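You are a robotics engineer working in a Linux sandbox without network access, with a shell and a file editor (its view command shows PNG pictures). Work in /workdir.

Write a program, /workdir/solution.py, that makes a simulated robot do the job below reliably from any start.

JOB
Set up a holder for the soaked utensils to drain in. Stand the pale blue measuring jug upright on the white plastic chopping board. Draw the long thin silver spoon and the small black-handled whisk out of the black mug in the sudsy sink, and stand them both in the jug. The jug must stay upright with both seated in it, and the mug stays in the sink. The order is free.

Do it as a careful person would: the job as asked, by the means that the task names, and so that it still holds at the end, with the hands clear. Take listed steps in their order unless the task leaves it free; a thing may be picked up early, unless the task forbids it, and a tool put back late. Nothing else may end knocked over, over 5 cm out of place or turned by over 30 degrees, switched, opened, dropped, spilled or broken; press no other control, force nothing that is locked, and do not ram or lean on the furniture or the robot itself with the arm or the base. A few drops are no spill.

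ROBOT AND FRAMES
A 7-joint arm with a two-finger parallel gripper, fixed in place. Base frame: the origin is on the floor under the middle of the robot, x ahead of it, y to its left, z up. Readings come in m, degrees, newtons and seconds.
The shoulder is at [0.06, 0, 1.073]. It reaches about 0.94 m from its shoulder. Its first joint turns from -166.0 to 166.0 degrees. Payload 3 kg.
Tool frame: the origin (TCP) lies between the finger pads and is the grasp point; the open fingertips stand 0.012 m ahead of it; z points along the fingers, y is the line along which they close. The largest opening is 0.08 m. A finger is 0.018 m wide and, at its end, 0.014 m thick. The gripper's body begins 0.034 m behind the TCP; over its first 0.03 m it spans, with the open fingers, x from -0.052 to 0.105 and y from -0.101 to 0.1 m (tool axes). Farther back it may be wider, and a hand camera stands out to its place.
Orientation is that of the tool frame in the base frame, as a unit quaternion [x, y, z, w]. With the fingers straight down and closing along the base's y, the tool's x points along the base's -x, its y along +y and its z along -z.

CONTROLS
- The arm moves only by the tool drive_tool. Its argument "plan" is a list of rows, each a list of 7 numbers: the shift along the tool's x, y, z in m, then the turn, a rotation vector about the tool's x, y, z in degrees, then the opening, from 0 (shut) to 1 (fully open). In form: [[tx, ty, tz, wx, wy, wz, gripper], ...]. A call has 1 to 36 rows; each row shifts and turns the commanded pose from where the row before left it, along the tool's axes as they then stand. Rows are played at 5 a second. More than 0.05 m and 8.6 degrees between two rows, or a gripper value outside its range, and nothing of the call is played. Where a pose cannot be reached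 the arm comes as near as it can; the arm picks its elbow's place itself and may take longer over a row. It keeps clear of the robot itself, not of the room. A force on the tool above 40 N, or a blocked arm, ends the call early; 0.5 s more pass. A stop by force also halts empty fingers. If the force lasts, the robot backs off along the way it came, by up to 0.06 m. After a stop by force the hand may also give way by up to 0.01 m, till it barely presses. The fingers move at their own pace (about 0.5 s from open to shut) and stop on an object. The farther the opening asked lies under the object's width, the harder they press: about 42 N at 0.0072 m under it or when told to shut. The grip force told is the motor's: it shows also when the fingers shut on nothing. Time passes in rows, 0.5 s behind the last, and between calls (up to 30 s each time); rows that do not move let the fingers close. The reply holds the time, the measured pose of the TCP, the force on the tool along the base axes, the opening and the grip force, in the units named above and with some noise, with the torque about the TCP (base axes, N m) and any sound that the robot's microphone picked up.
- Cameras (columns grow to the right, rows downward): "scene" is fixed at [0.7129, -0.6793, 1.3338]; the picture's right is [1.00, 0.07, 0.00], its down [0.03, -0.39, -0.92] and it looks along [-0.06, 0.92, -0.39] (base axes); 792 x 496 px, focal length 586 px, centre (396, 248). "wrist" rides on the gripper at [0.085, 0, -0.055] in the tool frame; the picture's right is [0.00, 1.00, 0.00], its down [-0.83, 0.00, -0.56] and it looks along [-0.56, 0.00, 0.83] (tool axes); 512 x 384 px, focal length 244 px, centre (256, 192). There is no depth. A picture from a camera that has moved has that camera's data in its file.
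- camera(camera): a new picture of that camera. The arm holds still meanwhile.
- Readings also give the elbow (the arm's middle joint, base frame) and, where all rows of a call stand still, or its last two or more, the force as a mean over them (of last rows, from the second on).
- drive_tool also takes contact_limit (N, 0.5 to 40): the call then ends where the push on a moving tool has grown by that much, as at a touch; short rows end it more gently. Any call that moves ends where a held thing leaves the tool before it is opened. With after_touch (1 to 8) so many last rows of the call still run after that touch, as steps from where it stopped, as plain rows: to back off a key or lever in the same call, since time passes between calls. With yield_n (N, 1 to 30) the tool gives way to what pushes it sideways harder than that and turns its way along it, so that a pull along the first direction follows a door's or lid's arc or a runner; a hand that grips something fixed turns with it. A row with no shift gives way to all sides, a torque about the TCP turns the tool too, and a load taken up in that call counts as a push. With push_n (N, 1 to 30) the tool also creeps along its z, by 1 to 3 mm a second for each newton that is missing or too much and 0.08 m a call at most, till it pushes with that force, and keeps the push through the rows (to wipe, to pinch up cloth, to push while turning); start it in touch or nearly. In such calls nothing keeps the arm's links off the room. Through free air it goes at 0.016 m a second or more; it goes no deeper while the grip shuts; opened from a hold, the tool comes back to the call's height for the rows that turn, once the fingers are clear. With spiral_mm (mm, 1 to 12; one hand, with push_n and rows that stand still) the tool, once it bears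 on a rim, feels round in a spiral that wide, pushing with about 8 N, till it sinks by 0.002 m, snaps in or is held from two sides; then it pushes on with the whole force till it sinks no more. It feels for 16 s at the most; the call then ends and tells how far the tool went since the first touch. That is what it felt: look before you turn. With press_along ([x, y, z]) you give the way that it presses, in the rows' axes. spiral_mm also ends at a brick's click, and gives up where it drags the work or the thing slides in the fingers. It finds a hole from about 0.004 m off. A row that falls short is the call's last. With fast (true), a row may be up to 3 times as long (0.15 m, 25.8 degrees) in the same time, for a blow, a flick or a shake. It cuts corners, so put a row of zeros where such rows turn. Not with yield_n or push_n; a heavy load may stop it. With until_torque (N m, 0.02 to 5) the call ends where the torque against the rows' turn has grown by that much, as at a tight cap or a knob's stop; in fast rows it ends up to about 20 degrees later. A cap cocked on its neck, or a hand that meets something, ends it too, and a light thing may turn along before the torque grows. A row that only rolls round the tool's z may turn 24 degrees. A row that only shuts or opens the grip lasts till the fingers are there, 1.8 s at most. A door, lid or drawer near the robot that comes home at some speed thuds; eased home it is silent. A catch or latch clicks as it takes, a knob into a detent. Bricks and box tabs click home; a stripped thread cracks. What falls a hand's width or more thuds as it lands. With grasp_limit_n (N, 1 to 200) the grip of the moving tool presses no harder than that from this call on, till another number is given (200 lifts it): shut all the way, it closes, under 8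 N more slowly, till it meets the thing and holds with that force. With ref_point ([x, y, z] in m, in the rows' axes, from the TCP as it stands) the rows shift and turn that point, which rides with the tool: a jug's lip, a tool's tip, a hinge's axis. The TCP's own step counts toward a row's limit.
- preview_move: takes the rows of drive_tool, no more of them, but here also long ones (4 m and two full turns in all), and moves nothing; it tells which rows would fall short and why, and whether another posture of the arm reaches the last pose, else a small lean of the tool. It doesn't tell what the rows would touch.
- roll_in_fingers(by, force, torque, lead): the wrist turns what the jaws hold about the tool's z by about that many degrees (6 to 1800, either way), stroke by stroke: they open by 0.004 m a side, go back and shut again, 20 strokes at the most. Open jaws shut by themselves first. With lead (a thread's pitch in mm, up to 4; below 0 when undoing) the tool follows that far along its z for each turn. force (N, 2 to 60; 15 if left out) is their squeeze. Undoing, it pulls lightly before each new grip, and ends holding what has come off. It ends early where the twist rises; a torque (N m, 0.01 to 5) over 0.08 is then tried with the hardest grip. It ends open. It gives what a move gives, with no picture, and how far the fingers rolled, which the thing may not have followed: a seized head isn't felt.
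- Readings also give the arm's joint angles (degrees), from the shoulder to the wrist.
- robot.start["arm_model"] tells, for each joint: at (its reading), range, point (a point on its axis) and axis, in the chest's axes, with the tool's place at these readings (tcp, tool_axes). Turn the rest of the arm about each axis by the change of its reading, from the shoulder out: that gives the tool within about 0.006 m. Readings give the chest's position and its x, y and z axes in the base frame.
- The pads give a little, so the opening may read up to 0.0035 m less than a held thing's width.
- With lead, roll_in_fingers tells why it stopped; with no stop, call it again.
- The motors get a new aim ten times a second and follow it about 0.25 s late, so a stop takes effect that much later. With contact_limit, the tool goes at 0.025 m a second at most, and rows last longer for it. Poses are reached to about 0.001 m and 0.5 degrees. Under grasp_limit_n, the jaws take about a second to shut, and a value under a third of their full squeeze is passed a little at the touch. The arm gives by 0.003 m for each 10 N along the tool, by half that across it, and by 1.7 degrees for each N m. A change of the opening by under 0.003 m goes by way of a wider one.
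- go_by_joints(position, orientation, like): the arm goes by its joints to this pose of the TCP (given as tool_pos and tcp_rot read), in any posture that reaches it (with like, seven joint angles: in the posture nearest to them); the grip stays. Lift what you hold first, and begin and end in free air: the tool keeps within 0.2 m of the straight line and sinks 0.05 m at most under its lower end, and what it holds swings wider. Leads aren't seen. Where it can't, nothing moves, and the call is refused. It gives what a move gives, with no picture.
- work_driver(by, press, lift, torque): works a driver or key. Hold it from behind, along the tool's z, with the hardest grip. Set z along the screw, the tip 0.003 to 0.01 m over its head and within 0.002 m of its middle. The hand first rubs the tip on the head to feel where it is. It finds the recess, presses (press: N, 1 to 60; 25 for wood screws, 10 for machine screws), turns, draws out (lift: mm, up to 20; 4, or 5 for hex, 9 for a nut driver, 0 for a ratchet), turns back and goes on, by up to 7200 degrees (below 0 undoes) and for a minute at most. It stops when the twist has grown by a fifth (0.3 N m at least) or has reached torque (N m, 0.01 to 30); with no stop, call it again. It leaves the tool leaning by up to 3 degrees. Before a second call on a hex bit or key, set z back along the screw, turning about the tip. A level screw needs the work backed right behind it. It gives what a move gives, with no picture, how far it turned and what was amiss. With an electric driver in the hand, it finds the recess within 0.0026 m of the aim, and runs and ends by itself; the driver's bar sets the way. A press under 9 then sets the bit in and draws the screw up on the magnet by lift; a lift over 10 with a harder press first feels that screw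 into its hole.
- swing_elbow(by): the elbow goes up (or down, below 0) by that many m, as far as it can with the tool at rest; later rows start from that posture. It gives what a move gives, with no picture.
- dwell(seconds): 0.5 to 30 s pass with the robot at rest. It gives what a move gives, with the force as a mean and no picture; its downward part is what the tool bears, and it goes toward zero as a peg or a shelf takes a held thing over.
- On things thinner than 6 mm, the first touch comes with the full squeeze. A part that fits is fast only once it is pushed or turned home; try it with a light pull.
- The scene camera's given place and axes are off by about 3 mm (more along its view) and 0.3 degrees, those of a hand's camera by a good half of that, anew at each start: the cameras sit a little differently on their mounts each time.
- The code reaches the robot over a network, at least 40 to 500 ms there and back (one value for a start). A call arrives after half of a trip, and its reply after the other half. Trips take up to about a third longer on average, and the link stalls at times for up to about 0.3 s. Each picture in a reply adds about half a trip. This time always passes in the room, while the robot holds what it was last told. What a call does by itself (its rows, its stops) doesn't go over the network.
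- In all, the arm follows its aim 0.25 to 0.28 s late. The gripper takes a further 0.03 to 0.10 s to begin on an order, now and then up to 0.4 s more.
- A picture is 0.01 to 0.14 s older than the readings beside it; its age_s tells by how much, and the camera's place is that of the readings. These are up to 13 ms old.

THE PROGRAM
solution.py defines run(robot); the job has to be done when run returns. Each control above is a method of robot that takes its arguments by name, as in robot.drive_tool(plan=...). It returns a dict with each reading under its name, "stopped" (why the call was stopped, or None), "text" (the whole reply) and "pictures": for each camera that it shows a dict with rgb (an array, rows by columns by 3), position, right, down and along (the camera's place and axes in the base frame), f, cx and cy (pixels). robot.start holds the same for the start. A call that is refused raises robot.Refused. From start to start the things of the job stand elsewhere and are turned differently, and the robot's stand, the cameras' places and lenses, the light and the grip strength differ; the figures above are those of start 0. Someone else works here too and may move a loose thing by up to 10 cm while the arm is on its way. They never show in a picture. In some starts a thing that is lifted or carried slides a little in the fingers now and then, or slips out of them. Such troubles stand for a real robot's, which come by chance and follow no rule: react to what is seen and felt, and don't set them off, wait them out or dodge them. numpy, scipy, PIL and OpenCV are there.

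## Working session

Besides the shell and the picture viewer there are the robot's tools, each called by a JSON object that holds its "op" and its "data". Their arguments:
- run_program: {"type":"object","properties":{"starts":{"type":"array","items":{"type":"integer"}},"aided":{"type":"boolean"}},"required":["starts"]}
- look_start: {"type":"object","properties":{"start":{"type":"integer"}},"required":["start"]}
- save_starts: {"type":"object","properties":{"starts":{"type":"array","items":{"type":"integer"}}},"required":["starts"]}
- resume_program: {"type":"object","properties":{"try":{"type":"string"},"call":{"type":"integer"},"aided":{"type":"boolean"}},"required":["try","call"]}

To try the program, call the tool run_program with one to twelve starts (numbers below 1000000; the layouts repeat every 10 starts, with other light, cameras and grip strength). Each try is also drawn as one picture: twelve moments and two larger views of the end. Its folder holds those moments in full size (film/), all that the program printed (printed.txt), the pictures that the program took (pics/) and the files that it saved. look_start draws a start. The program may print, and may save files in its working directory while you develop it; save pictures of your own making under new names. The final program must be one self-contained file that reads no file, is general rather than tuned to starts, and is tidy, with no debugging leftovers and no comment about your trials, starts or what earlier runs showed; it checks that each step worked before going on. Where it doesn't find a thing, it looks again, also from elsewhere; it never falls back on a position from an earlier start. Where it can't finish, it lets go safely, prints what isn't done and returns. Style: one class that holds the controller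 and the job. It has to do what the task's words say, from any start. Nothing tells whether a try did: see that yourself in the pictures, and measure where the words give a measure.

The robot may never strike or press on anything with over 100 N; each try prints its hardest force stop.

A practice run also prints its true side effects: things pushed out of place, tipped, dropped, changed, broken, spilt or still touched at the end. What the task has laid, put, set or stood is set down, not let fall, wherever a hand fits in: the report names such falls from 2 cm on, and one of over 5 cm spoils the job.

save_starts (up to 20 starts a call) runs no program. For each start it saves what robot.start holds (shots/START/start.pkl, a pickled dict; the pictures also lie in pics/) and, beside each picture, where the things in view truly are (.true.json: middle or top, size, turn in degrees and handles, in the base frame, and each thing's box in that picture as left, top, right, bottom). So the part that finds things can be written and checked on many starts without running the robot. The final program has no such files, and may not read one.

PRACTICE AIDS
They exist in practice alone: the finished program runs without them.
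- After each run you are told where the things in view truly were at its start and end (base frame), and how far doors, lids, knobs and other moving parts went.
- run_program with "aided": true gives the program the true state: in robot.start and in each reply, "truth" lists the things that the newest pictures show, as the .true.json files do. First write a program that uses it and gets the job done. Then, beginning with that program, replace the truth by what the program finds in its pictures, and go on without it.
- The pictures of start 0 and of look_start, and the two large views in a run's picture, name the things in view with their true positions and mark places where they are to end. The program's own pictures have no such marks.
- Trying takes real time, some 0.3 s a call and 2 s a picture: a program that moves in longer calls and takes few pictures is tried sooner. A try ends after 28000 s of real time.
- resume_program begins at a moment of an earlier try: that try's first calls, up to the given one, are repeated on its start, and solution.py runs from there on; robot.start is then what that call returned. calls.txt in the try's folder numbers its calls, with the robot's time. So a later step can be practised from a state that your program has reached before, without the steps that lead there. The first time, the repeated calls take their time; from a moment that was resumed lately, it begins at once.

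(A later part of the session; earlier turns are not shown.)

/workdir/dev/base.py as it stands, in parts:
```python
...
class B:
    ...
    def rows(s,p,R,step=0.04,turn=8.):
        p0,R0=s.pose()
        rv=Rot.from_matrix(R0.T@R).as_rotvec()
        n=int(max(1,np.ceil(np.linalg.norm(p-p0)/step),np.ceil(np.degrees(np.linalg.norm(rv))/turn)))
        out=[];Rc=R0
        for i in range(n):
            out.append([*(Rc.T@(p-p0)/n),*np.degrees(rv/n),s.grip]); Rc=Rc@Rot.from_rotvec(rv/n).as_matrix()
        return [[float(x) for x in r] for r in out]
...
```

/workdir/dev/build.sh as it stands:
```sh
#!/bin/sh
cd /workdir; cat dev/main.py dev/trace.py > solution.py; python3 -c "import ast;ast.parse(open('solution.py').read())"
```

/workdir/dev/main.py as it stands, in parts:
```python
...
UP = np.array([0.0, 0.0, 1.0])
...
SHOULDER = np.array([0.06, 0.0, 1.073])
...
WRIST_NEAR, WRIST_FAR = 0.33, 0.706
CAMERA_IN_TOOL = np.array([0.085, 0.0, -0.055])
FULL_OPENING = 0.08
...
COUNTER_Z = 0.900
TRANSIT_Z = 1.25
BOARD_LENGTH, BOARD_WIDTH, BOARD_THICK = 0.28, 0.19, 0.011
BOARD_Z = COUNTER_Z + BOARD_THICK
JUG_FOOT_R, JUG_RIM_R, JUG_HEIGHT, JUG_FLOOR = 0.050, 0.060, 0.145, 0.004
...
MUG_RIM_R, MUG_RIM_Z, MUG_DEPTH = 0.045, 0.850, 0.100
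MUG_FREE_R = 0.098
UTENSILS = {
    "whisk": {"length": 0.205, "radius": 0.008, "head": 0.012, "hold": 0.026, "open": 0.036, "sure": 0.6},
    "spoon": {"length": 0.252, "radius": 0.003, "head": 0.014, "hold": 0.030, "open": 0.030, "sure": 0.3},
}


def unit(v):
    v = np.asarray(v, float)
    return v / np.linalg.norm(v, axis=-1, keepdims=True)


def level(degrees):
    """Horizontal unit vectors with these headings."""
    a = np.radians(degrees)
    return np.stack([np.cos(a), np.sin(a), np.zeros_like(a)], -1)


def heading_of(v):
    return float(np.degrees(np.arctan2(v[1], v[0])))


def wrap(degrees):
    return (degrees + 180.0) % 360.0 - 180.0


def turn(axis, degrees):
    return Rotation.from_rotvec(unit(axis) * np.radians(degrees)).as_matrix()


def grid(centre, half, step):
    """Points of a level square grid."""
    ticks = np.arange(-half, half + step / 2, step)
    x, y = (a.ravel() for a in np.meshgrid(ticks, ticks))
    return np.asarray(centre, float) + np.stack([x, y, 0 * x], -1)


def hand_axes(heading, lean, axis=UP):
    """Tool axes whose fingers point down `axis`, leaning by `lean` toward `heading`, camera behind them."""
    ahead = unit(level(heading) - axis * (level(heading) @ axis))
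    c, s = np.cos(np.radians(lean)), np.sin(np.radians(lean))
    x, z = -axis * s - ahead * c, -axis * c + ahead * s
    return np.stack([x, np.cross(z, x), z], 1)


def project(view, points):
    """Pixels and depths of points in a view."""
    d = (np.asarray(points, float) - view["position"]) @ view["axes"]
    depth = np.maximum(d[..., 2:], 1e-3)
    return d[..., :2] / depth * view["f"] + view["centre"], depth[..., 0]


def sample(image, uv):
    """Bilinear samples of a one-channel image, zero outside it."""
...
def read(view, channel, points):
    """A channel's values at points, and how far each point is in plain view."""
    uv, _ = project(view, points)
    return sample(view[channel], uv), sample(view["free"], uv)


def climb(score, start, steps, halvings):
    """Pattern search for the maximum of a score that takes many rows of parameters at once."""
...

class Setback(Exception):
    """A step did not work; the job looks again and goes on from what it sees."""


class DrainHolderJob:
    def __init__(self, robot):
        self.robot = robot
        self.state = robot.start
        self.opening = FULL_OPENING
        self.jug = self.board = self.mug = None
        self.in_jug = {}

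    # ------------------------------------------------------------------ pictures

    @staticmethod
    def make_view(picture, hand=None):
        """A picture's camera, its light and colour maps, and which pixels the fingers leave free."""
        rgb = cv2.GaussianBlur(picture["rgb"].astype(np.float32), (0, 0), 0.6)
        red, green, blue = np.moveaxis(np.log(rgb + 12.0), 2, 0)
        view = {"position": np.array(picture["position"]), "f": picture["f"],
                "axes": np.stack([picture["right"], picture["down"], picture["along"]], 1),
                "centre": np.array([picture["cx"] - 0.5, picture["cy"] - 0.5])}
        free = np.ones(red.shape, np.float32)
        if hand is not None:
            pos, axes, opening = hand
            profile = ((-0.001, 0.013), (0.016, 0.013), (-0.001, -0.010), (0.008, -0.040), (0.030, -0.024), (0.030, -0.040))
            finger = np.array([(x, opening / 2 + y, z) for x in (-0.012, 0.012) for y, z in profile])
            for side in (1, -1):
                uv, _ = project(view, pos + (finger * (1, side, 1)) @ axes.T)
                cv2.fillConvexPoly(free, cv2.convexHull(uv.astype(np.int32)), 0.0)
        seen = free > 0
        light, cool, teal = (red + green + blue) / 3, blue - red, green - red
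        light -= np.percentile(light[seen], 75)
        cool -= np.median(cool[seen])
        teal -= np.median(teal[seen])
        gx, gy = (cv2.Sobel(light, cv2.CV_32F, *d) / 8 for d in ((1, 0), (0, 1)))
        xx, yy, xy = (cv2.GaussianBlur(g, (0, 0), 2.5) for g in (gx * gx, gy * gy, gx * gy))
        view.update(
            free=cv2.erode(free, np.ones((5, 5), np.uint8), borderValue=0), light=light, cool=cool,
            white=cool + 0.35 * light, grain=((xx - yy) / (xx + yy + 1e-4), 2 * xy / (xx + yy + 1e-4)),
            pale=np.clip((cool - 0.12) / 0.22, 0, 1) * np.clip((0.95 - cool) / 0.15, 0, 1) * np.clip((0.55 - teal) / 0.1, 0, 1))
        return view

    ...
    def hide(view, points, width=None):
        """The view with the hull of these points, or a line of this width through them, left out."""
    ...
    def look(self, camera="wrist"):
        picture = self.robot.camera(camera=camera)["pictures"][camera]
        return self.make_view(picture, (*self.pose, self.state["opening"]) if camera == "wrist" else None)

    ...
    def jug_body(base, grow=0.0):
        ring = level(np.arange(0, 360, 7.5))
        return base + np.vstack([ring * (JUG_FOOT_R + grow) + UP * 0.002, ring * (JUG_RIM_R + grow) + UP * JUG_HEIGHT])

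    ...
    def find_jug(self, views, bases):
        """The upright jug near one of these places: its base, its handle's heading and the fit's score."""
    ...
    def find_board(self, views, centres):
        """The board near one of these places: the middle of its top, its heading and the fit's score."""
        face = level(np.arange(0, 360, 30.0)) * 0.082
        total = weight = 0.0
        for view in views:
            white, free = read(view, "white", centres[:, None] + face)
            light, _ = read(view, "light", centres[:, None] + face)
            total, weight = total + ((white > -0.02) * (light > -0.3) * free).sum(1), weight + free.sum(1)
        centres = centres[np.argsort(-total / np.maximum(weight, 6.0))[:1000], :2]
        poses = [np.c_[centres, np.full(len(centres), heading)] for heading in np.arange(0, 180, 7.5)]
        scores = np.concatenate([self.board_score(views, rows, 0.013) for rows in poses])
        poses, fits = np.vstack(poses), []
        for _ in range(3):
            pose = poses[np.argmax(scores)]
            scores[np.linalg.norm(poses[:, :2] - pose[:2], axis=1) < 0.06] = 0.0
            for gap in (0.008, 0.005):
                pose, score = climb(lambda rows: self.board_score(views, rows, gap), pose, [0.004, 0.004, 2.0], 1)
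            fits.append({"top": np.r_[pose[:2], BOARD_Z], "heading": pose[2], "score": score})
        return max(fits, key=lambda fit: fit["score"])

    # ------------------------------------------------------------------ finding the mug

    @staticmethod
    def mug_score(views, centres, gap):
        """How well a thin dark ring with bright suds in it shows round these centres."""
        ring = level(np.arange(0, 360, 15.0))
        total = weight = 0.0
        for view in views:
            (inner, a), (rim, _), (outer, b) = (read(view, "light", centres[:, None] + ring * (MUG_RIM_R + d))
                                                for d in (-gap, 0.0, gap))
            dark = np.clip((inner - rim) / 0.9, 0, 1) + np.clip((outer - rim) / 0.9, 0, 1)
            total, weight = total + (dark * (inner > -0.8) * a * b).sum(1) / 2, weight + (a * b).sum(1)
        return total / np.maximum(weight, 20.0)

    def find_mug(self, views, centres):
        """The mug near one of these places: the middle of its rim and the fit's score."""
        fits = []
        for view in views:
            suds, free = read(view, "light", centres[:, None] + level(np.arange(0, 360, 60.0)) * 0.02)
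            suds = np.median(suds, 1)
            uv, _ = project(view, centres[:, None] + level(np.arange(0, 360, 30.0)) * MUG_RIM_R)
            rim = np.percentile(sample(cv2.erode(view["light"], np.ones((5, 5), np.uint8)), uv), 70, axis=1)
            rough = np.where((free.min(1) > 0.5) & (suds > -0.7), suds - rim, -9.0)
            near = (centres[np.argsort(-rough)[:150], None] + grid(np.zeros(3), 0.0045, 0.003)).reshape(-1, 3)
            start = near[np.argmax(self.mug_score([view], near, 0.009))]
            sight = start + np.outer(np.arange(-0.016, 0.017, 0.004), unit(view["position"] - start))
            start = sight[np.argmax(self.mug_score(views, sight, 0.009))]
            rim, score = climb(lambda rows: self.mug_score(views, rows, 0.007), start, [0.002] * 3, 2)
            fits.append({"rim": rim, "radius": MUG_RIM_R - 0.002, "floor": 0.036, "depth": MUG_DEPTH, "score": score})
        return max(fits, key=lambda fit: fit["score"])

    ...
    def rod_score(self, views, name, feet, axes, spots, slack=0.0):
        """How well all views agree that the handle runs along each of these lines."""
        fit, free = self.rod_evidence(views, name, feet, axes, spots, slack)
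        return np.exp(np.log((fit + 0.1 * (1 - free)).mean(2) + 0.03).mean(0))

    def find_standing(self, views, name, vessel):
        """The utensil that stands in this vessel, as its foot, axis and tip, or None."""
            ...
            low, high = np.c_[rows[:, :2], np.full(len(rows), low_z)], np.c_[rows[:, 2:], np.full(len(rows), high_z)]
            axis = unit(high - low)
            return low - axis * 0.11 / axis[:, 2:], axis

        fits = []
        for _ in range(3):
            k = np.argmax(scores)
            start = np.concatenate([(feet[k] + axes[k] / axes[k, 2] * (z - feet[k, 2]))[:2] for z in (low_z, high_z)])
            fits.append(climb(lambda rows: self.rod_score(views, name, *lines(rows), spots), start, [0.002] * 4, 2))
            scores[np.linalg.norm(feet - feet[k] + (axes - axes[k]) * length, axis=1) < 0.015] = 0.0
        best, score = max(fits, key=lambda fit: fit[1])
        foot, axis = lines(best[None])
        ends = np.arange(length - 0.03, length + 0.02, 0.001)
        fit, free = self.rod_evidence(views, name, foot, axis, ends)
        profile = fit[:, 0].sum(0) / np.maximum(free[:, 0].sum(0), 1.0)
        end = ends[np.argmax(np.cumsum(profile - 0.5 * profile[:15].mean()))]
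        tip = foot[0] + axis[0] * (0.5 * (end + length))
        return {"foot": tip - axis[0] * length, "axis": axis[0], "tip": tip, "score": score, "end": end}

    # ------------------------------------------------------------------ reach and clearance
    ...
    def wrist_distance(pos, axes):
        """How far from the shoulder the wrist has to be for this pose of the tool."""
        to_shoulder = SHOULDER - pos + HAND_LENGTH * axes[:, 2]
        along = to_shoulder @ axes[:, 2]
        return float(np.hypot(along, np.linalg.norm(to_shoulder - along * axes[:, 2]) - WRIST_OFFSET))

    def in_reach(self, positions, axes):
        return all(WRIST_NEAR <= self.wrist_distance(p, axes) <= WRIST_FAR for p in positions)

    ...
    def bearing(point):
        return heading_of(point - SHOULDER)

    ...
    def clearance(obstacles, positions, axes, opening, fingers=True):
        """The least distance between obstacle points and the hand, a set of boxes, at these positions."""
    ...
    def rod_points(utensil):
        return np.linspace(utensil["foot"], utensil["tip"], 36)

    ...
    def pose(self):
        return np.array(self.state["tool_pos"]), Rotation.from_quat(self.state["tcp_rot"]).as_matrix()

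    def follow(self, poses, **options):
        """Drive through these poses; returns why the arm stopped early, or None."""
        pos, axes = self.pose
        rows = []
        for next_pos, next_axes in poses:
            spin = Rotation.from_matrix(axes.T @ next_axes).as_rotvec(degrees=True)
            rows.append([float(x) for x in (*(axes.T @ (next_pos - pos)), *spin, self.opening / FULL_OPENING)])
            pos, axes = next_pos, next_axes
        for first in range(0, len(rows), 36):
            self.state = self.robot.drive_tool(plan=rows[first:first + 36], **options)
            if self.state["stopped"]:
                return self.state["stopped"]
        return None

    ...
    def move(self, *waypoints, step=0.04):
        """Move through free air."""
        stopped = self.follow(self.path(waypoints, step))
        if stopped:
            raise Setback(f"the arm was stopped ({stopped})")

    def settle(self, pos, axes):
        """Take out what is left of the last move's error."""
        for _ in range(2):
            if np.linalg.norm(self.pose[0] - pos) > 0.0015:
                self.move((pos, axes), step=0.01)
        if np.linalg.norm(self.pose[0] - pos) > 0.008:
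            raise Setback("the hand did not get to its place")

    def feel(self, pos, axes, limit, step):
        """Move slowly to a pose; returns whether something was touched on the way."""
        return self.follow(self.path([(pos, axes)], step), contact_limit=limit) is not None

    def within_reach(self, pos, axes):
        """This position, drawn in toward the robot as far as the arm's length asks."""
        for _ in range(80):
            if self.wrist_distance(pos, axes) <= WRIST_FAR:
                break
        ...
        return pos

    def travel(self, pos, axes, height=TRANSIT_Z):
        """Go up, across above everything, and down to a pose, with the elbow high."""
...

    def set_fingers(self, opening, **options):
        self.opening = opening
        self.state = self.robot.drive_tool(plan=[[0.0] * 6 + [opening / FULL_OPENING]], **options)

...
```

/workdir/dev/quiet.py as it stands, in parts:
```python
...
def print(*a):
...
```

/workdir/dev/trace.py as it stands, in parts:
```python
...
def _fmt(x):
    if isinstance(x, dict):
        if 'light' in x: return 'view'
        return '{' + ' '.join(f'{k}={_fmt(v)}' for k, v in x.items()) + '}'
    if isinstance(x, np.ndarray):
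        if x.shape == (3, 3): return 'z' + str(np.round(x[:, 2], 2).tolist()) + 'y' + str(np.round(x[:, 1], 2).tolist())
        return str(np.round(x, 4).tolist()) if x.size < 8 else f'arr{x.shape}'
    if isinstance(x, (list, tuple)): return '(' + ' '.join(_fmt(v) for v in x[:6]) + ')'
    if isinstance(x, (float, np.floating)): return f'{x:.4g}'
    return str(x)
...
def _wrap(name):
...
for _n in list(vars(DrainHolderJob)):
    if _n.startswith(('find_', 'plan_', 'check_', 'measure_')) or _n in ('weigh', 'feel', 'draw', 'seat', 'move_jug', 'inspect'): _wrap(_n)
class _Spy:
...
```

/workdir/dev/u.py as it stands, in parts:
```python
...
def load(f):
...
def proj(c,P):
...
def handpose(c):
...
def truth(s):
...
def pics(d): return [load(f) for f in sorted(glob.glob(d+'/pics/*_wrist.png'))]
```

View /tmp/m.png

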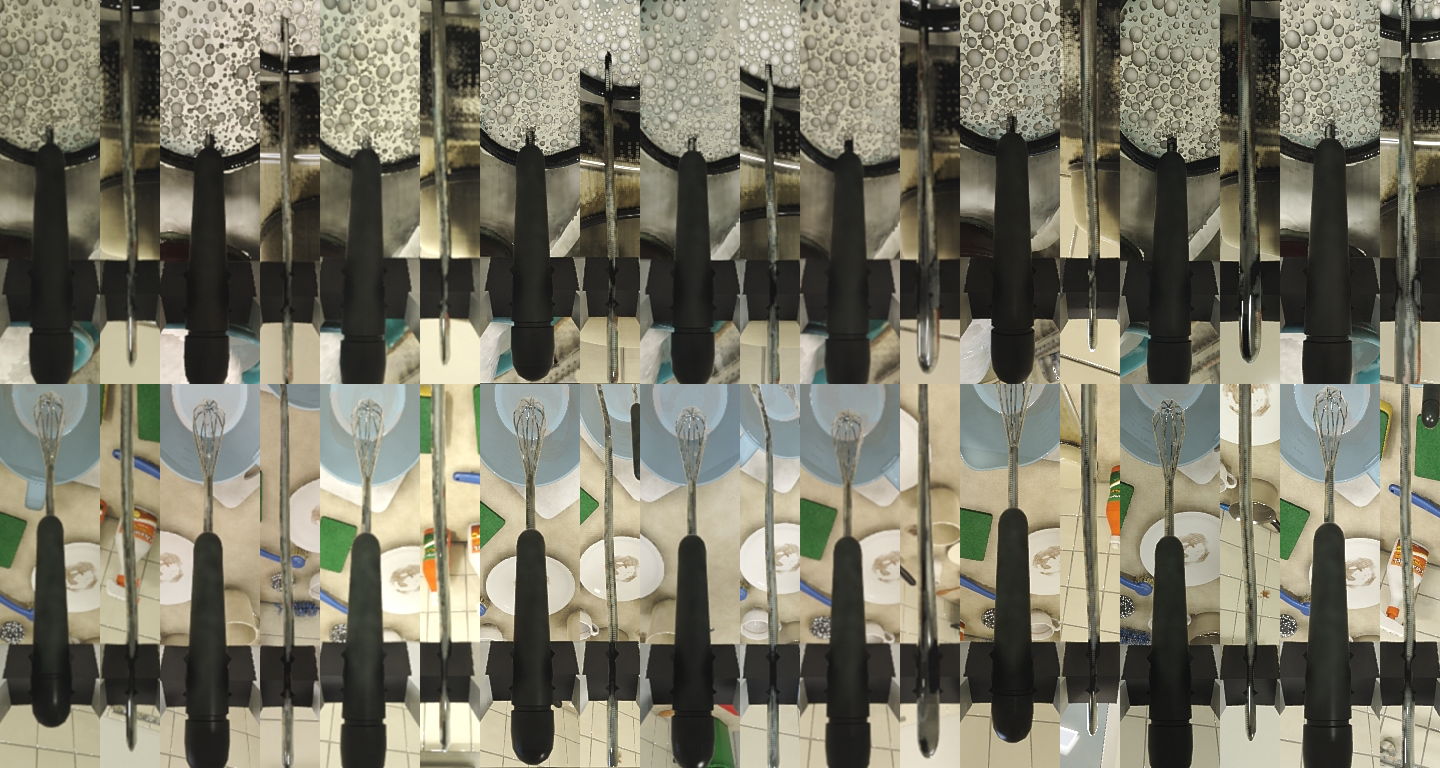

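```bash
cd /workdir/dev; cat > t7.py <<'E'
from u import *
import main as M
for s in range(40):
    c=load(f'/workdir/shots/{s}/pics/000_scene.png'); t=truth(s)
    b=t['board']; p=b+[0,0,0.27]
    v=M.unit(p-c['position']); h=M.heading_of(b-M.SHOULDER)
    print(s,np.round(t['Wi'](c['position']),2),round(c['f']),c['rgb'].shape[:2],'d %.2f'%np.linalg.norm(p-c['position']),'elev %d'%np.degrees(np.arcsin(-v[2])),'az %d'%M.wrap(M.heading_of(v)-h),[proj(c,b+[0,0,z]).astype(int).tolist() for z in (0.17,0.38)])
E
python3 t7.py
```

```text
0 [ 0.71 -0.68  1.33] 586 (496, 792) d 0.95 elev 9 az 75 [[303, 171], [294, 33]]
1 [ 0.3  -0.62  1.45] 634 (496, 792) d 0.98 elev 16 az 38 [[254, 200], [240, 62]]
2 [0.07 0.96 1.42] 572 (496, 792) d 0.89 elev 15 az -86 [[406, 165], [408, 26]]
3 [-0.32  0.34  1.22] 604 (496, 792) d 0.86 elev 3 az -59 [[454, 238], [457, 87]]
4 [-0.08  0.59  1.38] 662 (496, 792) d 0.69 elev 17 az -93 [[376, 214], [373, 14]]
5 [ 0.68 -0.97  1.56] 681 (496, 792) d 1.27 elev 17 az 70 [[334, 197], [329, 87]]
6 [ 1.   -0.63  1.21] 578 (496, 792) d 1.00 elev 1 az 95 [[339, 158], [335, 28]]
7 [ 0.2  -0.63  1.21] 624 (496, 792) d 0.92 elev 1 az 52 [[268, 210], [262, 60]]
8 [-0.46  0.8   1.48] 681 (496, 792) d 1.16 elev 15 az -58 [[432, 227], [434, 106]]
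9 [-0.17  0.63  1.29] 681 (496, 792) d 0.81 elev 8 az -62 [[463, 221], [469, 40]]
10 [ 0.19 -0.61  1.24] 630 (496, 792) d 0.90 elev 4 az 42 [[281, 206], [274, 51]]
11 [-0.73  1.29  1.74] 681 (496, 792) d 1.64 elev 20 az -80 [[435, 221], [437, 138]]
12 [0.53 0.38 2.  ] 412 (496, 792) d 0.84 elev 78 az -128 [[419, 224], [425, 204]]
13 [-0.47  0.73  1.56] 681 (496, 792) d 1.20 elev 18 az -78 [[426, 230], [428, 114]]
14 [0.08 0.77 1.37] 558 (496, 792) d 0.69 elev 16 az -114 [[365, 214], [360, 42]]
15 [-0.1   0.68  1.41] 681 (496, 792) d 0.81 elev 17 az -61 [[367, 198], [363, 22]]
16 [ 0.16 -0.62  1.19] 602 (496, 792) d 0.91 elev 0 az 43 [[295, 217], [291, 72]]
17 [ 0.64 -0.69  1.32] 604 (496, 792) d 0.96 elev 8 az 80 [[285, 175], [275, 35]]
18 [-0.44  0.78  1.55] 681 (496, 792) d 1.15 elev 19 az -57 [[430, 226], [433, 106]]
19 [ 0.23 -0.62  1.21] 651 (496, 792) d 0.90 elev 2 az 39 [[277, 198], [270, 37]]
20 [0.43 0.4  1.95] 390 (496, 792) d 0.80 elev 76 az -94 [[400, 243], [402, 218]]
21 [-0.24  0.81  1.42] 665 (496, 792) d 0.89 elev 15 az -76 [[500, 203], [511, 45]]
22 [0.26 1.06 1.41] 563 (496, 792) d 0.91 elev 15 az -100 [[388, 161], [388, 26]]
23 [-0.31  0.29  1.29] 596 (496, 792) d 0.85 elev 7 az -56 [[446, 237], [450, 87]]
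24 [-0.12  0.49  1.4 ] 681 (496, 792) d 0.70 elev 19 az -83 [[383, 216], [381, 14]]
25 [-0.08  0.72  1.38] 681 (496, 792) d 0.81 elev 14 az -64 [[402, 200], [403, 23]]
26 [0.26 1.09 1.44] 565 (496, 792) d 0.93 elev 16 az -100 [[386, 158], [385, 26]]
27 [ 0.18 -0.59  1.32] 629 (496, 792) d 0.90 elev 9 az 51 [[271, 215], [261, 62]]
28 [ 0.91 -0.65  1.28] 567 (496, 792) d 0.99 elev 5 az 84 [[337, 156], [332, 27]]
29 [ 0.49 -0.96  1.55] 681 (496, 792) d 1.25 elev 17 az 56 [[319, 210], [313, 98]]
30 [ 0.66 -0.01  1.96] 367 (496, 792) d 0.84 elev 69 az 94 [[372, 190], [366, 157]]
31 [0.29 1.21 1.46] 616 (496, 792) d 0.96 elev 17 az -120 [[401, 162], [401, 25]]
32 [-0.19  0.65  1.41] 681 (496, 792) d 0.85 elev 16 az -58 [[485, 201], [496, 31]]
33 [-0.24  0.45  1.39] 647 (496, 792) d 0.84 elev 14 az -68 [[469, 225], [477, 64]]
34 [0.02 0.74 1.36] 607 (496, 792) d 0.71 elev 15 az -108 [[323, 203], [312, 18]]
35 [-0.08  0.73  1.38] 681 (496, 792) d 0.82 elev 14 az -65 [[418, 201], [421, 24]]
36 [0.29 1.12 1.4 ] 622 (496, 792) d 0.94 elev 13 az -102 [[382, 139], [381, -7]]
37 [0.51 0.07 2.01] 496 (496, 792) d 0.86 elev 78 az 81 [[336, 273], [319, 253]]
38 [-0.78  0.99  1.65] 681 (496, 792) d 1.56 elev 17 az -58 [[414, 220], [416, 131]]
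39 [-0.11  0.74  1.38] 681 (496, 792) d 0.84 elev 14 az -70 [[472, 210], [480, 36]]
```

```bash
cd /workdir/dev; cp main.py main_v1.py; cat > edit1.py <<'E'
s=open('main.py').read()
def rep(a,b,n=1):
    global s
    assert s.count(a)==n,(a,s.count(a))
    s=s.replace(a,b)
rep('''UTENSILS = {
    "whisk": {"length": 0.205, "radius": 0.008, "head": 0.012, "hold": 0.026, "open": 0.036, "sure": 0.6},
    "spoon": {"length": 0.252, "radius": 0.003, "head": 0.014, "hold": 0.030, "open": 0.030, "sure": 0.3},
}
''','''
# Per utensil: its length, its handle's radius, how far under the tip it is held, how far the fingers
# open for it, and the score from which it counts as seen.
UTENSILS = {
    "whisk": {"length": 0.205, "radius": 0.008, "hold": 0.028, "open": 0.036, "sure": 0.6},
    "spoon": {"length": 0.252, "radius": 0.003, "hold": 0.034, "open": 0.030, "sure": 0.3},
}

# What the opening reads on each thing when it is properly held (m).
HELD_WIDTHS = {"jug": (0.0012, 0.009), "whisk": (0.009, 0.019), "spoon": (0.0012, 0.011)}

ROUNDS = 20
''')
rep('''        self.in_jug = {}

''','''        self.in_jug = {}
        self.drawn = set()
        self.held = None

''')
rep('''light=light, cool=cool,''','''colours=(red, green, blue), light=light, cool=cool,''')
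# rod may not pass through the rim
rep('''        fits = []
        for _ in range(3):
            k = np.argmax(scores)
            start = np.concatenate([(feet[k]''','''        def inside_score(rows):
            foot, axis = lines(rows)
            beyond = np.linalg.norm((foot + axis * depth / axis[:, 2:] - rim)[:, :2], axis=1) + shape["radius"] - vessel["radius"]
            return self.rod_score(views, name, foot, axis, spots) - 50.0 * np.maximum(beyond, 0)

        fits = []
        for _ in range(3):
            k = np.argmax(scores)
            start = np.concatenate([(feet[k]''')
rep('''climb(lambda rows: self.rod_score(views, name, *lines(rows), spots), start, [0.002] * 4, 2)''','''climb(inside_score, start, [0.002] * 4, 2)''')
rep(''', "score": score, "end": end}
''',''', "score": score}

    def measure_held(self, background):
        """The angle between the fingers and the held utensil, from what is new in the scene camera's picture."""
        view, (pos, axes), angle = self.look("scene"), self.pose, self.held["angle"]
        change = np.array(view["colours"]) - np.array(background["colours"])
        change = np.linalg.norm(change - np.median(change, (1, 2), keepdims=True), axis=0)
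        angles = angle + np.arange(-24.0, 24.1, 0.5)
        rods = np.outer(np.sin(np.radians(angles)), axes[:, 0]) + np.outer(np.cos(np.radians(angles)), axes[:, 2])
        uv, _ = project(view, pos + rods[:, None] * np.linspace(0.025, self.held["reach"] - 0.03, 60)[:, None])
        run = uv[:, -1] - uv[:, 0]
        normal = unit(np.stack([run[:, 1], -run[:, 0]], 1))[:, None, None]
        lines = uv[:, None] + normal * np.arange(-9.0, 9.1, 0.5)[:, None, None]
        ridge = sample(change, lines) - np.maximum(sample(change, lines + 8 * normal), sample(change, lines - 8 * normal))
        scores = np.tanh(np.maximum(ridge, 0) / 0.3).mean(2).max(1)
        near_best = angles[scores > scores.max() - 0.08]
        if scores.max() > 0.5 and np.ptp(near_best) < 14 and np.linalg.norm(run, axis=1).min() > 45:
            return float(near_best.mean()), scores.max(), np.ptp(near_best)
        return angle, scores.max(), np.ptp(near_best)
''')
rep('''            self.state = self.robot.drive_tool(plan=rows[first:first + 36], **options)
            if self.state["stopped"]:''','''            self.state = self.robot.drive_tool(plan=rows[first:first + 36], **options)
            self.check_grip()
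            if self.state["stopped"]:''')
i=s.index("    def set_fingers(self")
s=s[:i]+open('tail.py').read()
open('main.py','w').write(s)
E
cat > tail.py <<'E'
    def glide(self, pos, axes):
        """Move along a straight line, starting and ending gently."""
        start, start_axes = self.pose
        spin = Rotation.from_matrix(start_axes.T @ axes).as_rotvec()
        count = int(np.ceil(1.5 * max(np.linalg.norm(pos - start) / 0.025, np.degrees(np.linalg.norm(spin)) / 7.5, 1)))
        t = np.linspace(0, 1, count + 1)[1:]
        stopped = self.follow([(start + s * (pos - start), start_axes @ Rotation.from_rotvec(s * spin).as_matrix())
                               for s in t * t * (3 - 2 * t)])
        if stopped:
            raise Setback(f"the arm was stopped ({stopped})")

    def look_from(self, target, heading, back, height, lean):
        """A picture from a camera place `back` before the target along `heading` and `height` above it."""
        axes = hand_axes(heading, lean)
        pos = target - level(heading) * back + UP * height - axes @ CAMERA_IN_TOOL
        pos[2] = max(pos[2], CARRY_Z) if self.held else pos[2]
        self.travel(self.within_reach(pos, axes), axes)
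        return self.look()

    # ------------------------------------------------------------------ holding

    def set_fingers(self, opening):
        self.opening = opening
        self.state = self.robot.drive_tool(plan=[[0.0] * 6 + [opening / FULL_OPENING]])

    def grip(self, name, opening):
        """Shut the fingers; returns whether they hold this thing, else opens them again."""
        self.set_fingers(0.0)
        narrowest, widest = HELD_WIDTHS[name]
        if narrowest < self.state["opening"] < widest:
            self.held = {"name": name}
        else:
            self.set_fingers(opening)
        return self.held is not None

    def check_grip(self):
        if self.held and self.state["opening"] < HELD_WIDTHS[self.held["name"]][0]:
            name, self.held = self.held["name"], None
            raise Setback(f"the {name} has slipped out of the fingers")

    def release(self, opening, away):
        """Open the fingers and take them off what they held."""
        self.held = None
        self.set_fingers(opening)
        pos, axes = self.pose
        self.move((pos + away, axes), step=0.015)

    def rise(self):
        """Go straight up, out of everything's way."""
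        pos, axes = self.pose
        if pos[2] < TRANSIT_Z - 0.02:
            self.move((self.within_reach(np.r_[pos[:2], TRANSIT_Z], axes), axes))
        self.opening = self.opening if self.held else FULL_OPENING

    # ------------------------------------------------------------------ looking round

    def survey(self):
        """Find whichever of the jug, the board and the mug is not known, from high over the counter."""
        pos, axes = self.pose
        self.move((self.within_reach(np.r_[pos[:2], max(pos[2], 1.33)], axes), axes))
        places = grid(SHOULDER * (1, 1, 0), 1.0, 0.012)
        distance = np.linalg.norm(places[:, :2] - SHOULDER[:2], axis=1)
        places = places[(distance > 0.22) & (distance < 1.0) & (places[:, 0] > -0.35)]
        for headings, back in (((-35, 20, 75), 0.66), ((100, 50, 0, -60), 0.56)):
            views = [self.look_from(np.r_[SHOULDER[:2], COUNTER_Z] + level(h), h, back, 0.52, -8) for h in headings]
            self.jug = self.jug or if_sure(self.find_jug(views, places + UP * COUNTER_Z), 0.35)
            if self.jug:
                views = [self.hide(view, self.jug_body(self.jug["base"], 0.005)) for view in views]
            self.board = self.board or if_sure(self.find_board(views, places + UP * BOARD_Z), 0.65)
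            self.mug = self.mug or if_sure(self.find_mug(views, places + UP * MUG_RIM_Z), 0.27)
            if self.jug and self.board and self.mug:
                return
        raise Setback("the jug, the board or the mug is not to be seen")

    def on_board(self, base, margin):
        offset = turn(UP, -self.board["heading"]) @ (base - self.board["top"])
        return abs(offset[0]) < BOARD_LENGTH / 2 - margin and abs(offset[1]) < BOARD_WIDTH / 2 - margin

    def jug_placed(self):
        return bool(self.jug and self.board and self.on_board(self.jug["base"], JUG_FOOT_R + 0.008))

    def look_at_board(self):
        top = self.board["top"]
        view = self.look_from(top, self.bearing(top), 0.09, 0.42, -10)
        view = self.hide(view, self.jug_body(self.jug["base"], 0.005))
        self.board = if_sure(self.find_board([view], grid(top, 0.15, 0.012)), 0.6)
        if not self.board:
            raise Setback("the board is not where it was")

    def look_at_jug(self, sides):
        """Fit the jug to close pictures from these sides; returns the views."""
        for _ in range(3):
            base = self.jug["base"]
            views = [self.look_from(base, self.bearing(base) + side, 0.19, 0.36, 14) for side in sides]
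            height = BOARD_Z if self.on_board(base, 0.0) else COUNTER_Z
            jug = self.find_jug(views, grid(np.r_[base[:2], height], 0.15, 0.012))
            last = self.find_jug(views[-1:], grid(jug["base"], 0.15, 0.012))
            if last["score"] < 0.28:
                break
            moved = np.linalg.norm(last["base"] - jug["base"]) > 0.008 or np.linalg.norm(jug["base"] - base) > 0.05
            self.jug = last if moved else jug
            if not moved:
                return views
        self.jug = None
        raise Setback("the jug is not standing where it was")

    def jug_shift(self, view):
        """How far the jug is, in this view, from where it was last seen."""
        jug = self.find_jug([view], grid(self.jug["base"], 0.12, 0.012))
        return float(np.linalg.norm(jug["base"] - self.jug["base"]))

    def look_at_mug(self):
        """Fit the mug to close pictures from three sides and from above; returns the views."""
        for _ in range(3):
            rim = self.mug["rim"]
            heading = self.bearing(rim)
            views = [self.look_from(rim, heading, 0.2, 0.33, 8)]
            mug = self.find_mug(views, grid(rim, 0.14, 0.01))
            rim = np.r_[mug["rim"][:2], rim[2]]
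            if mug["score"] < 0.4:
                break
            views += [self.look_from(rim, heading + side, 0.15, 0.205, 28) for side in (42, 0, -42)]
            self.mug = self.find_mug(views, grid(rim, 0.03, 0.01))
            if self.mug["score"] > 0.5:
                return views
        self.mug = None
        raise Setback("the mug is not where it was")

    def jug_as_vessel(self):
        return {"rim": self.jug["base"] + UP * JUG_HEIGHT, "radius": JUG_RIM_R - 0.002,
                "floor": JUG_FOOT_R - 0.006, "depth": JUG_HEIGHT - JUG_FLOOR}

    def standing_in(self, views, vessel, names):
        """Those of these utensils that are seen to stand in the vessel."""
        found = {name: if_sure(self.find_standing(views, name, vessel), UTENSILS[name]["sure"]) for name in names}
        return {name: utensil for name, utensil in found.items() if utensil}

    def inspect(self):
        """See where the board and the jug are, and which of the utensils taken so far stand in the jug."""
        self.in_jug = {}
        self.look_at_board()
        for sides in ((32, 0, -32), (-70, -45), (45, 70)):
            views = self.look_at_jug(sides)
            self.in_jug.update(self.standing_in(views, self.jug_as_vessel(), self.drawn - set(self.in_jug)))
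            if self.drawn <= set(self.in_jug):
                return

    # ------------------------------------------------------------------ the jug

    def plan_jug_grasp(self):
        """A pinch on the rim, away from handle and spout, with the hand as upright as reach allows."""
        base, obstacles, options = self.jug["base"], self.jug_points(self.jug), []
        taper = np.degrees(np.arctan((JUG_RIM_R - JUG_FOOT_R) / JUG_HEIGHT))
        for swing in range(-60, 61, 10):
            heading = self.bearing(base) + swing
            for side in (90, -90):
                from_handle = abs(wrap(heading + side - self.jug["handle"]))
                if not 40 <= from_handle <= 130:
                    continue
                wall = turn(level(heading + side + 90), taper) @ UP
                pos = base + level(heading + side) * (JUG_RIM_R - 0.001) + UP * JUG_HEIGHT - wall * 0.016
                for lean in range(0, 56, 5):
                    axes = hand_axes(heading, lean, wall)
                    if self.in_reach([pos, pos + UP * 0.06], axes):
                        room = self.clearance(obstacles, [pos], axes, 0.04, fingers=False)
                        for utensil in self.in_jug.values():
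                            way = [pos + UP * z for z in (0.0, 0.03, 0.06, 0.09)]
                            room = min(room, self.clearance(self.rod_points(utensil), way, axes, 0.04) - 0.008)
                        cost = lean + 0.15 * abs(swing) + 0.1 * abs(from_handle - 80) + 3000 * max(0.012 - room, 0)
                        options.append((cost, pos, axes))
                        break
        if not options:
            raise Setback("the jug is out of reach")
        return min(options, key=lambda option: option[0])[1:]

    def move_jug(self):
        """Pinch the jug's rim, carry it low over the counter and stand it on the middle of the board."""
        base = self.jug["base"]
        pos, axes = self.plan_jug_grasp()
        self.opening = 0.04
        self.travel(pos + UP * 0.07, axes)
        for height in (0.07, 0.04):
            self.settle(pos + UP * height, axes)
            if self.jug_shift(self.look()) > 0.009:
                raise Setback("the jug has been moved")
        if self.feel(pos, axes, 4.0, 0.005):
            raise Setback("the fingers met something at the jug's rim")
        if not self.grip("jug", 0.04):
            raise Setback("the fingers missed the jug's rim")
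        pos, axes = self.pose
        self.move((pos + UP * (BOARD_Z + JUG_LIFT - base[2]), axes), step=0.01)
        goal, spin = self.board["top"], self.bearing(self.board["top"]) - self.bearing(base)
        down, down_axes = goal + turn(UP, spin) @ (pos - base), turn(UP, spin) @ axes
        self.glide(down + UP * JUG_LIFT, down_axes)
        self.jug = dict(self.jug, base=goal, handle=self.jug["handle"] + spin)
        self.set_jug_down()

    def set_jug_down(self):
        pos, axes = self.pose
        self.feel(np.r_[pos[:2], COUNTER_Z + JUG_HEIGHT - 0.025], axes, 3.0, 0.002)
        self.release(0.03, UP * 0.05)

    # ------------------------------------------------------------------ the utensils

    def plan_draw(self, name, utensil, others):
        """A grasp square to the handle that keeps the hand off the other utensil and what is round the mug."""
        shape, rim = UTENSILS[name], self.mug["rim"]
        ground = np.r_[rim[:2], COUNTER_Z + 0.008]
        around = np.vstack([ground + level(np.arange(0, 360, 6.0)) * r for r in np.arange(MUG_FREE_R, 0.23, 0.016)])
        obstacles = np.vstack([around, rim + level(np.arange(0, 360, 15.0)) * MUG_RIM_R])
        pos = utensil["tip"] - utensil["axis"] * shape["hold"]
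        options = []
        for swing in range(-75, 76, 5):
            for lean in range(35, 81, 5):
                axes = hand_axes(self.bearing(pos) + swing, lean, utensil["axis"])
                back = -axes[:, 2]
                way = [pos + back * 0.05 + UP * 0.04, pos + back * 0.05, pos + back * 0.025, pos, pos + UP * 0.04]
                if not self.in_reach([pos, pos + UP * 0.12], axes):
                    continue
                room = min(self.clearance(obstacles, [pos], axes, shape["open"]), 0.02)
                for other in others:
                    room = min(room, self.clearance(self.rod_points(other), way, axes, shape["open"]) - 0.009)
                spare = min(WRIST_FAR - self.wrist_distance(pos, axes), 0.02)
                options.append((room + 0.15 * spare - 5e-5 * lean - 2e-5 * abs(swing), pos, axes, lean, room))
        if not options:
            raise Setback(f"the {name} is out of reach")
        return max(options, key=lambda option: option[0])[1:]

    def draw(self, name):
        """Draw a utensil out of the mug."""
        shape = UTENSILS[name]
        views = self.look_at_mug()
        standing = self.standing_in(views, self.mug, set(UTENSILS) - set(self.in_jug))
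        if name not in standing:
            raise Setback(f"the {name} is not in the mug")
        pos, axes, lean, _ = self.plan_draw(name, standing.pop(name), list(standing.values()))
        ready = pos - axes[:, 2] * 0.05
        self.opening = shape["open"]
        self.move((np.r_[ready[:2], max(ready[2], 1.06)], axes), (ready, axes), step=0.025)
        self.settle(ready, axes)
        touched = self.feel(pos, axes, 3.5, 0.005)
        if touched or not self.grip(name, shape["open"]):
            self.move((ready, axes), step=0.015)
            raise Setback(f"the fingers did not get round the {name}")
        self.drawn.add(name)
        self.held.update(angle=float(lean), reach=shape["length"] - shape["hold"], source=self.pose)
        if self.feel(pos + UP * 0.115, axes, 8.0, 0.005):
            self.put_back()
            raise Setback(f"the {name} caught on something")
        self.move((self.within_reach(pos + UP * 0.21, axes), axes), step=0.025)

    def put_back(self):
        """Lower the held utensil to where it was taken from, and let go."""
        (pos, axes), name = self.held["source"], self.held["name"]
        if np.linalg.norm((self.pose[0] - pos)[:2]) > 0.02:
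            self.travel(self.within_reach(pos + UP * 0.21, axes), axes)
            self.move((pos + UP * 0.13, axes), step=0.02)
        self.feel(pos, axes, 3.5, 0.005)
        self.release(UTENSILS[name]["open"], -axes[:, 2] * 0.05)

    def plan_seat(self, blocked):
        """Where to stand the held utensil in the jug: leaning on the rim, clear of the other and of blocked spots."""
        shape, vessel = UTENSILS[self.held["name"]], self.jug_as_vessel()
        rim, jug_points = vessel["rim"], self.jug_points(self.jug)
        others = [self.rod_points(other) for other in self.in_jug.values()]
        options = []
        for way in range(-120, 121, 15):
            heading = self.bearing(rim) + way
            for ahead, side in ((0.012, 0.0), (0.024, 0.0), (0.0, 0.0), (0.006, 0.02), (0.006, -0.02), (-0.018, 0.0)):
                foot = rim - UP * vessel["depth"] + level(heading) * ahead + level(heading + 90) * side
                rest = np.sqrt((vessel["radius"] - shape["radius"] - 0.009) ** 2 - side ** 2)
                axis = unit(rim + level(heading) * rest + level(heading + 90) * side - foot)
                pos = foot + axis * self.held["reach"]
                swept = np.vstack([np.linspace(foot, pos, 20) + UP * z for z in np.arange(0, 0.2, 0.015)])
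                merit = -0.25 * np.hypot(ahead - 0.008, side) - (0.0 if others else 2e-4 * abs(way + 45))
                merit += sum(min(np.linalg.norm(foot - spot), 0.03) for spot in blocked)
                for other in others:
                    merit += min(np.linalg.norm(swept[:, None] - other, axis=2).min(), 0.034)
                    merit += 0.05 * min(np.linalg.norm(pos - other[-1]), 0.11)
                for swing in range(-60, 61, 15):
                    axes = hand_axes(self.bearing(rim) + swing, self.held["angle"], axis)
                    if not self.in_reach([pos, pos + UP * 0.18], axes):
                        continue
                    room = self.clearance(jug_points, [pos], axes, shape["open"])
                    for other in others:
                        room = min(room, self.clearance(other, [pos], axes, shape["open"]) - 0.009)
                    options.append((merit + 2 * min(room, 0.015) - 4e-5 * abs(swing), pos, axes, foot, room, way, swing, ahead, side))
        if not options:
            raise Setback("the jug is out of reach")
        return max(options, key=lambda option: option[0])[1:]

    def seat(self):
        """Lower the held utensil into the jug till its foot stands on the floor, and let go."""
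        name, base, blocked = self.held["name"], self.jug["base"], []
        background = self.look("scene")
        if self.jug_shift(self.look_from(base, self.bearing(base), 0.17, 0.44, 10)) > 0.012:
            raise Setback("the jug has been moved")
        for _ in range(7):
            pos, axes, foot, *_ = self.plan_seat(blocked)
            above = pos + UP * (JUG_HEIGHT + 0.04)
            self.move((np.r_[above[:2], max(above[2], self.pose[0][2])], axes), (above, axes))
            angle, self.held["angle"] = self.held["angle"], self.measure_held(background)[0]
            if abs(self.held["angle"] - angle) > 2.5:
                continue
            self.settle(above, axes)
            if self.feel(pos + UP * 0.03, axes, 2.5, 0.005):
                blocked.append(foot)
                self.move((above, axes), step=0.02)
                continue
            self.feel(pos - UP * 0.012, axes, 2.5, 0.002)
            self.release(UTENSILS[name]["open"], unit(unit(pos - foot) - axes[:, 2]) * 0.06)
            return
        raise Setback(f"the {name} does not go into the jug")

    # ------------------------------------------------------------------ the job

    def undone(self):
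        """What is left to do, by the last look."""
        left = [] if self.jug_placed() else ["the jug is not standing on the board"]
        return left + [f"the {name} is not standing in the jug" for name in UTENSILS if name not in self.in_jug]

    def advance(self):
        """Look at how things stand and take the next step; returns whether the job is done."""
        self.rise()
        if not (self.jug and self.board and self.mug):
            self.survey()
        self.inspect()
        if not self.undone():
            return True
        if not self.held and not self.jug_placed():
            self.move_jug()
            return False
        if not self.held:
            self.draw(next(name for name in UTENSILS if name not in self.in_jug))
        self.seat()
        return False

    def run(self):
        for _ in range(ROUNDS):
            try:
                if self.held and self.held["name"] == "jug":
                    self.set_jug_down()
                if self.advance():
                    print("Done: the jug stands on the board with the whisk and the spoon in it.")
                    return
            except (Setback, self.robot.Refused) as trouble:
                print(f"Looking again, as {trouble}.")
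        print("Not done: " + "; ".join(self.undone()) + ".")


def run(robot):
    DrainHolderJob(robot).run()
E
python3 edit1.py; python3 - <<'E'
s=open('/workdir/dev/main.py').read()
s=s.replace('''class Setback''','''def if_sure(fit, score):
    return fit if fit["score"] > score else None


class Setback''')
s=s.replace('''TRANSIT_Z = 1.25
''','''TRANSIT_Z, CARRY_Z, JUG_LIFT = 1.25, 1.35, 0.02
''')
s=s.replace("ROUNDS = 20","ROUNDS = 7")
open('/workdir/dev/main.py','w').write(s)
t=open('/workdir/dev/trace.py').read()
t=t.replace("if _n.startswith(('find_', 'plan_', 'check_', 'measure_')) or _n in ('weigh', 'feel', 'draw', 'seat', 'move_jug', 'inspect'): _wrap(_n)",
"if _n.startswith(('find_', 'plan_', 'measure_')) or _n in ('jug_shift', 'grip', 'draw', 'seat', 'move_jug', 'inspect', 'advance'): _wrap(_n)")
t=t.replace("for v in x[:6])","for v in x[:9])")
open('/workdir/dev/trace.py','w').write(t)
E
cat > t8.py <<'E'
from u import *
import main as M
job=M.DrainHolderJob.__new__(M.DrainHolderJob)
for d in sorted(glob.glob('/workdir/runs/00[78]_*')):
    P=pics(d)
    if len(P)<35: continue
    t=truth(int(d.split('start')[-1]))
    for idx in (range(14,18),range(26,30)):
        V=[job.make_view(P[i],(*handpose(P[i]),0.08)) for i in idx]
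        mug=job.find_mug(V,M.grid(t['W']([0.86,-0.094,0.85]),0.03,0.01))
        f=job.find_standing(V,'spoon',mug)
        print(d[-8:],np.round(t['Wi'](f['tip']),4),np.round((t['Wi'](f['tip'])-t['Wi'](f['foot']))/0.252,3),round(f['score'],2))
E
python3 t8.py
```

```text
7_start0 [ 0.9481 -0.0795  0.9863] [0.324 0.111 0.94 ] 0.42
7_start0 [ 0.9453 -0.076   0.986 ] [0.302 0.127 0.945] 0.42
8_start1 [ 0.948  -0.0806  0.9871] [0.332 0.11  0.937] 0.47
8_start1 [ 0.9473 -0.0807  0.9867] [0.328 0.11  0.938] 0.45
8_start2 [ 0.9472 -0.082   0.9846] [0.336 0.106 0.936] 0.42
8_start2 [ 0.9457 -0.0816  0.985 ] [0.316 0.111 0.942] 0.39
8_start3 [ 0.946  -0.0815  0.9856] [0.32  0.101 0.942] 0.44
8_start3 [ 0.9458 -0.0823  0.9837] [0.343 0.1   0.934] 0.42
8_start4 [ 0.9444 -0.0818  0.988 ] [0.322 0.096 0.942] 0.46
8_start4 [ 0.9446 -0.0816  0.9871] [0.316 0.097 0.944] 0.45
8_start5 [ 0.946  -0.0814  0.9852] [0.344 0.11  0.933] 0.43
8_start5 [ 0.9445 -0.0816  0.9851] [0.314 0.111 0.943] 0.43
8_start7 [ 0.946  -0.08    0.9856] [0.329 0.107 0.938] 0.5
8_start7 [ 0.945  -0.0778  0.9832] [0.321 0.12  0.939] 0.43
8_start8 [ 0.9463 -0.0809  0.9876] [0.333 0.107 0.937] 0.5
8_start8 [ 0.944  -0.0805  0.9885] [0.303 0.111 0.946] 0.48
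8_start9 [ 0.9529 -0.0814  0.981 ] [0.383 0.105 0.918] 0.39
8_start9 [ 0.9504 -0.0812  0.9819] [0.34  0.104 0.935] 0.4
```

```bash
cd /workdir/dev; sh build.sh
```

```text
(no output)
```

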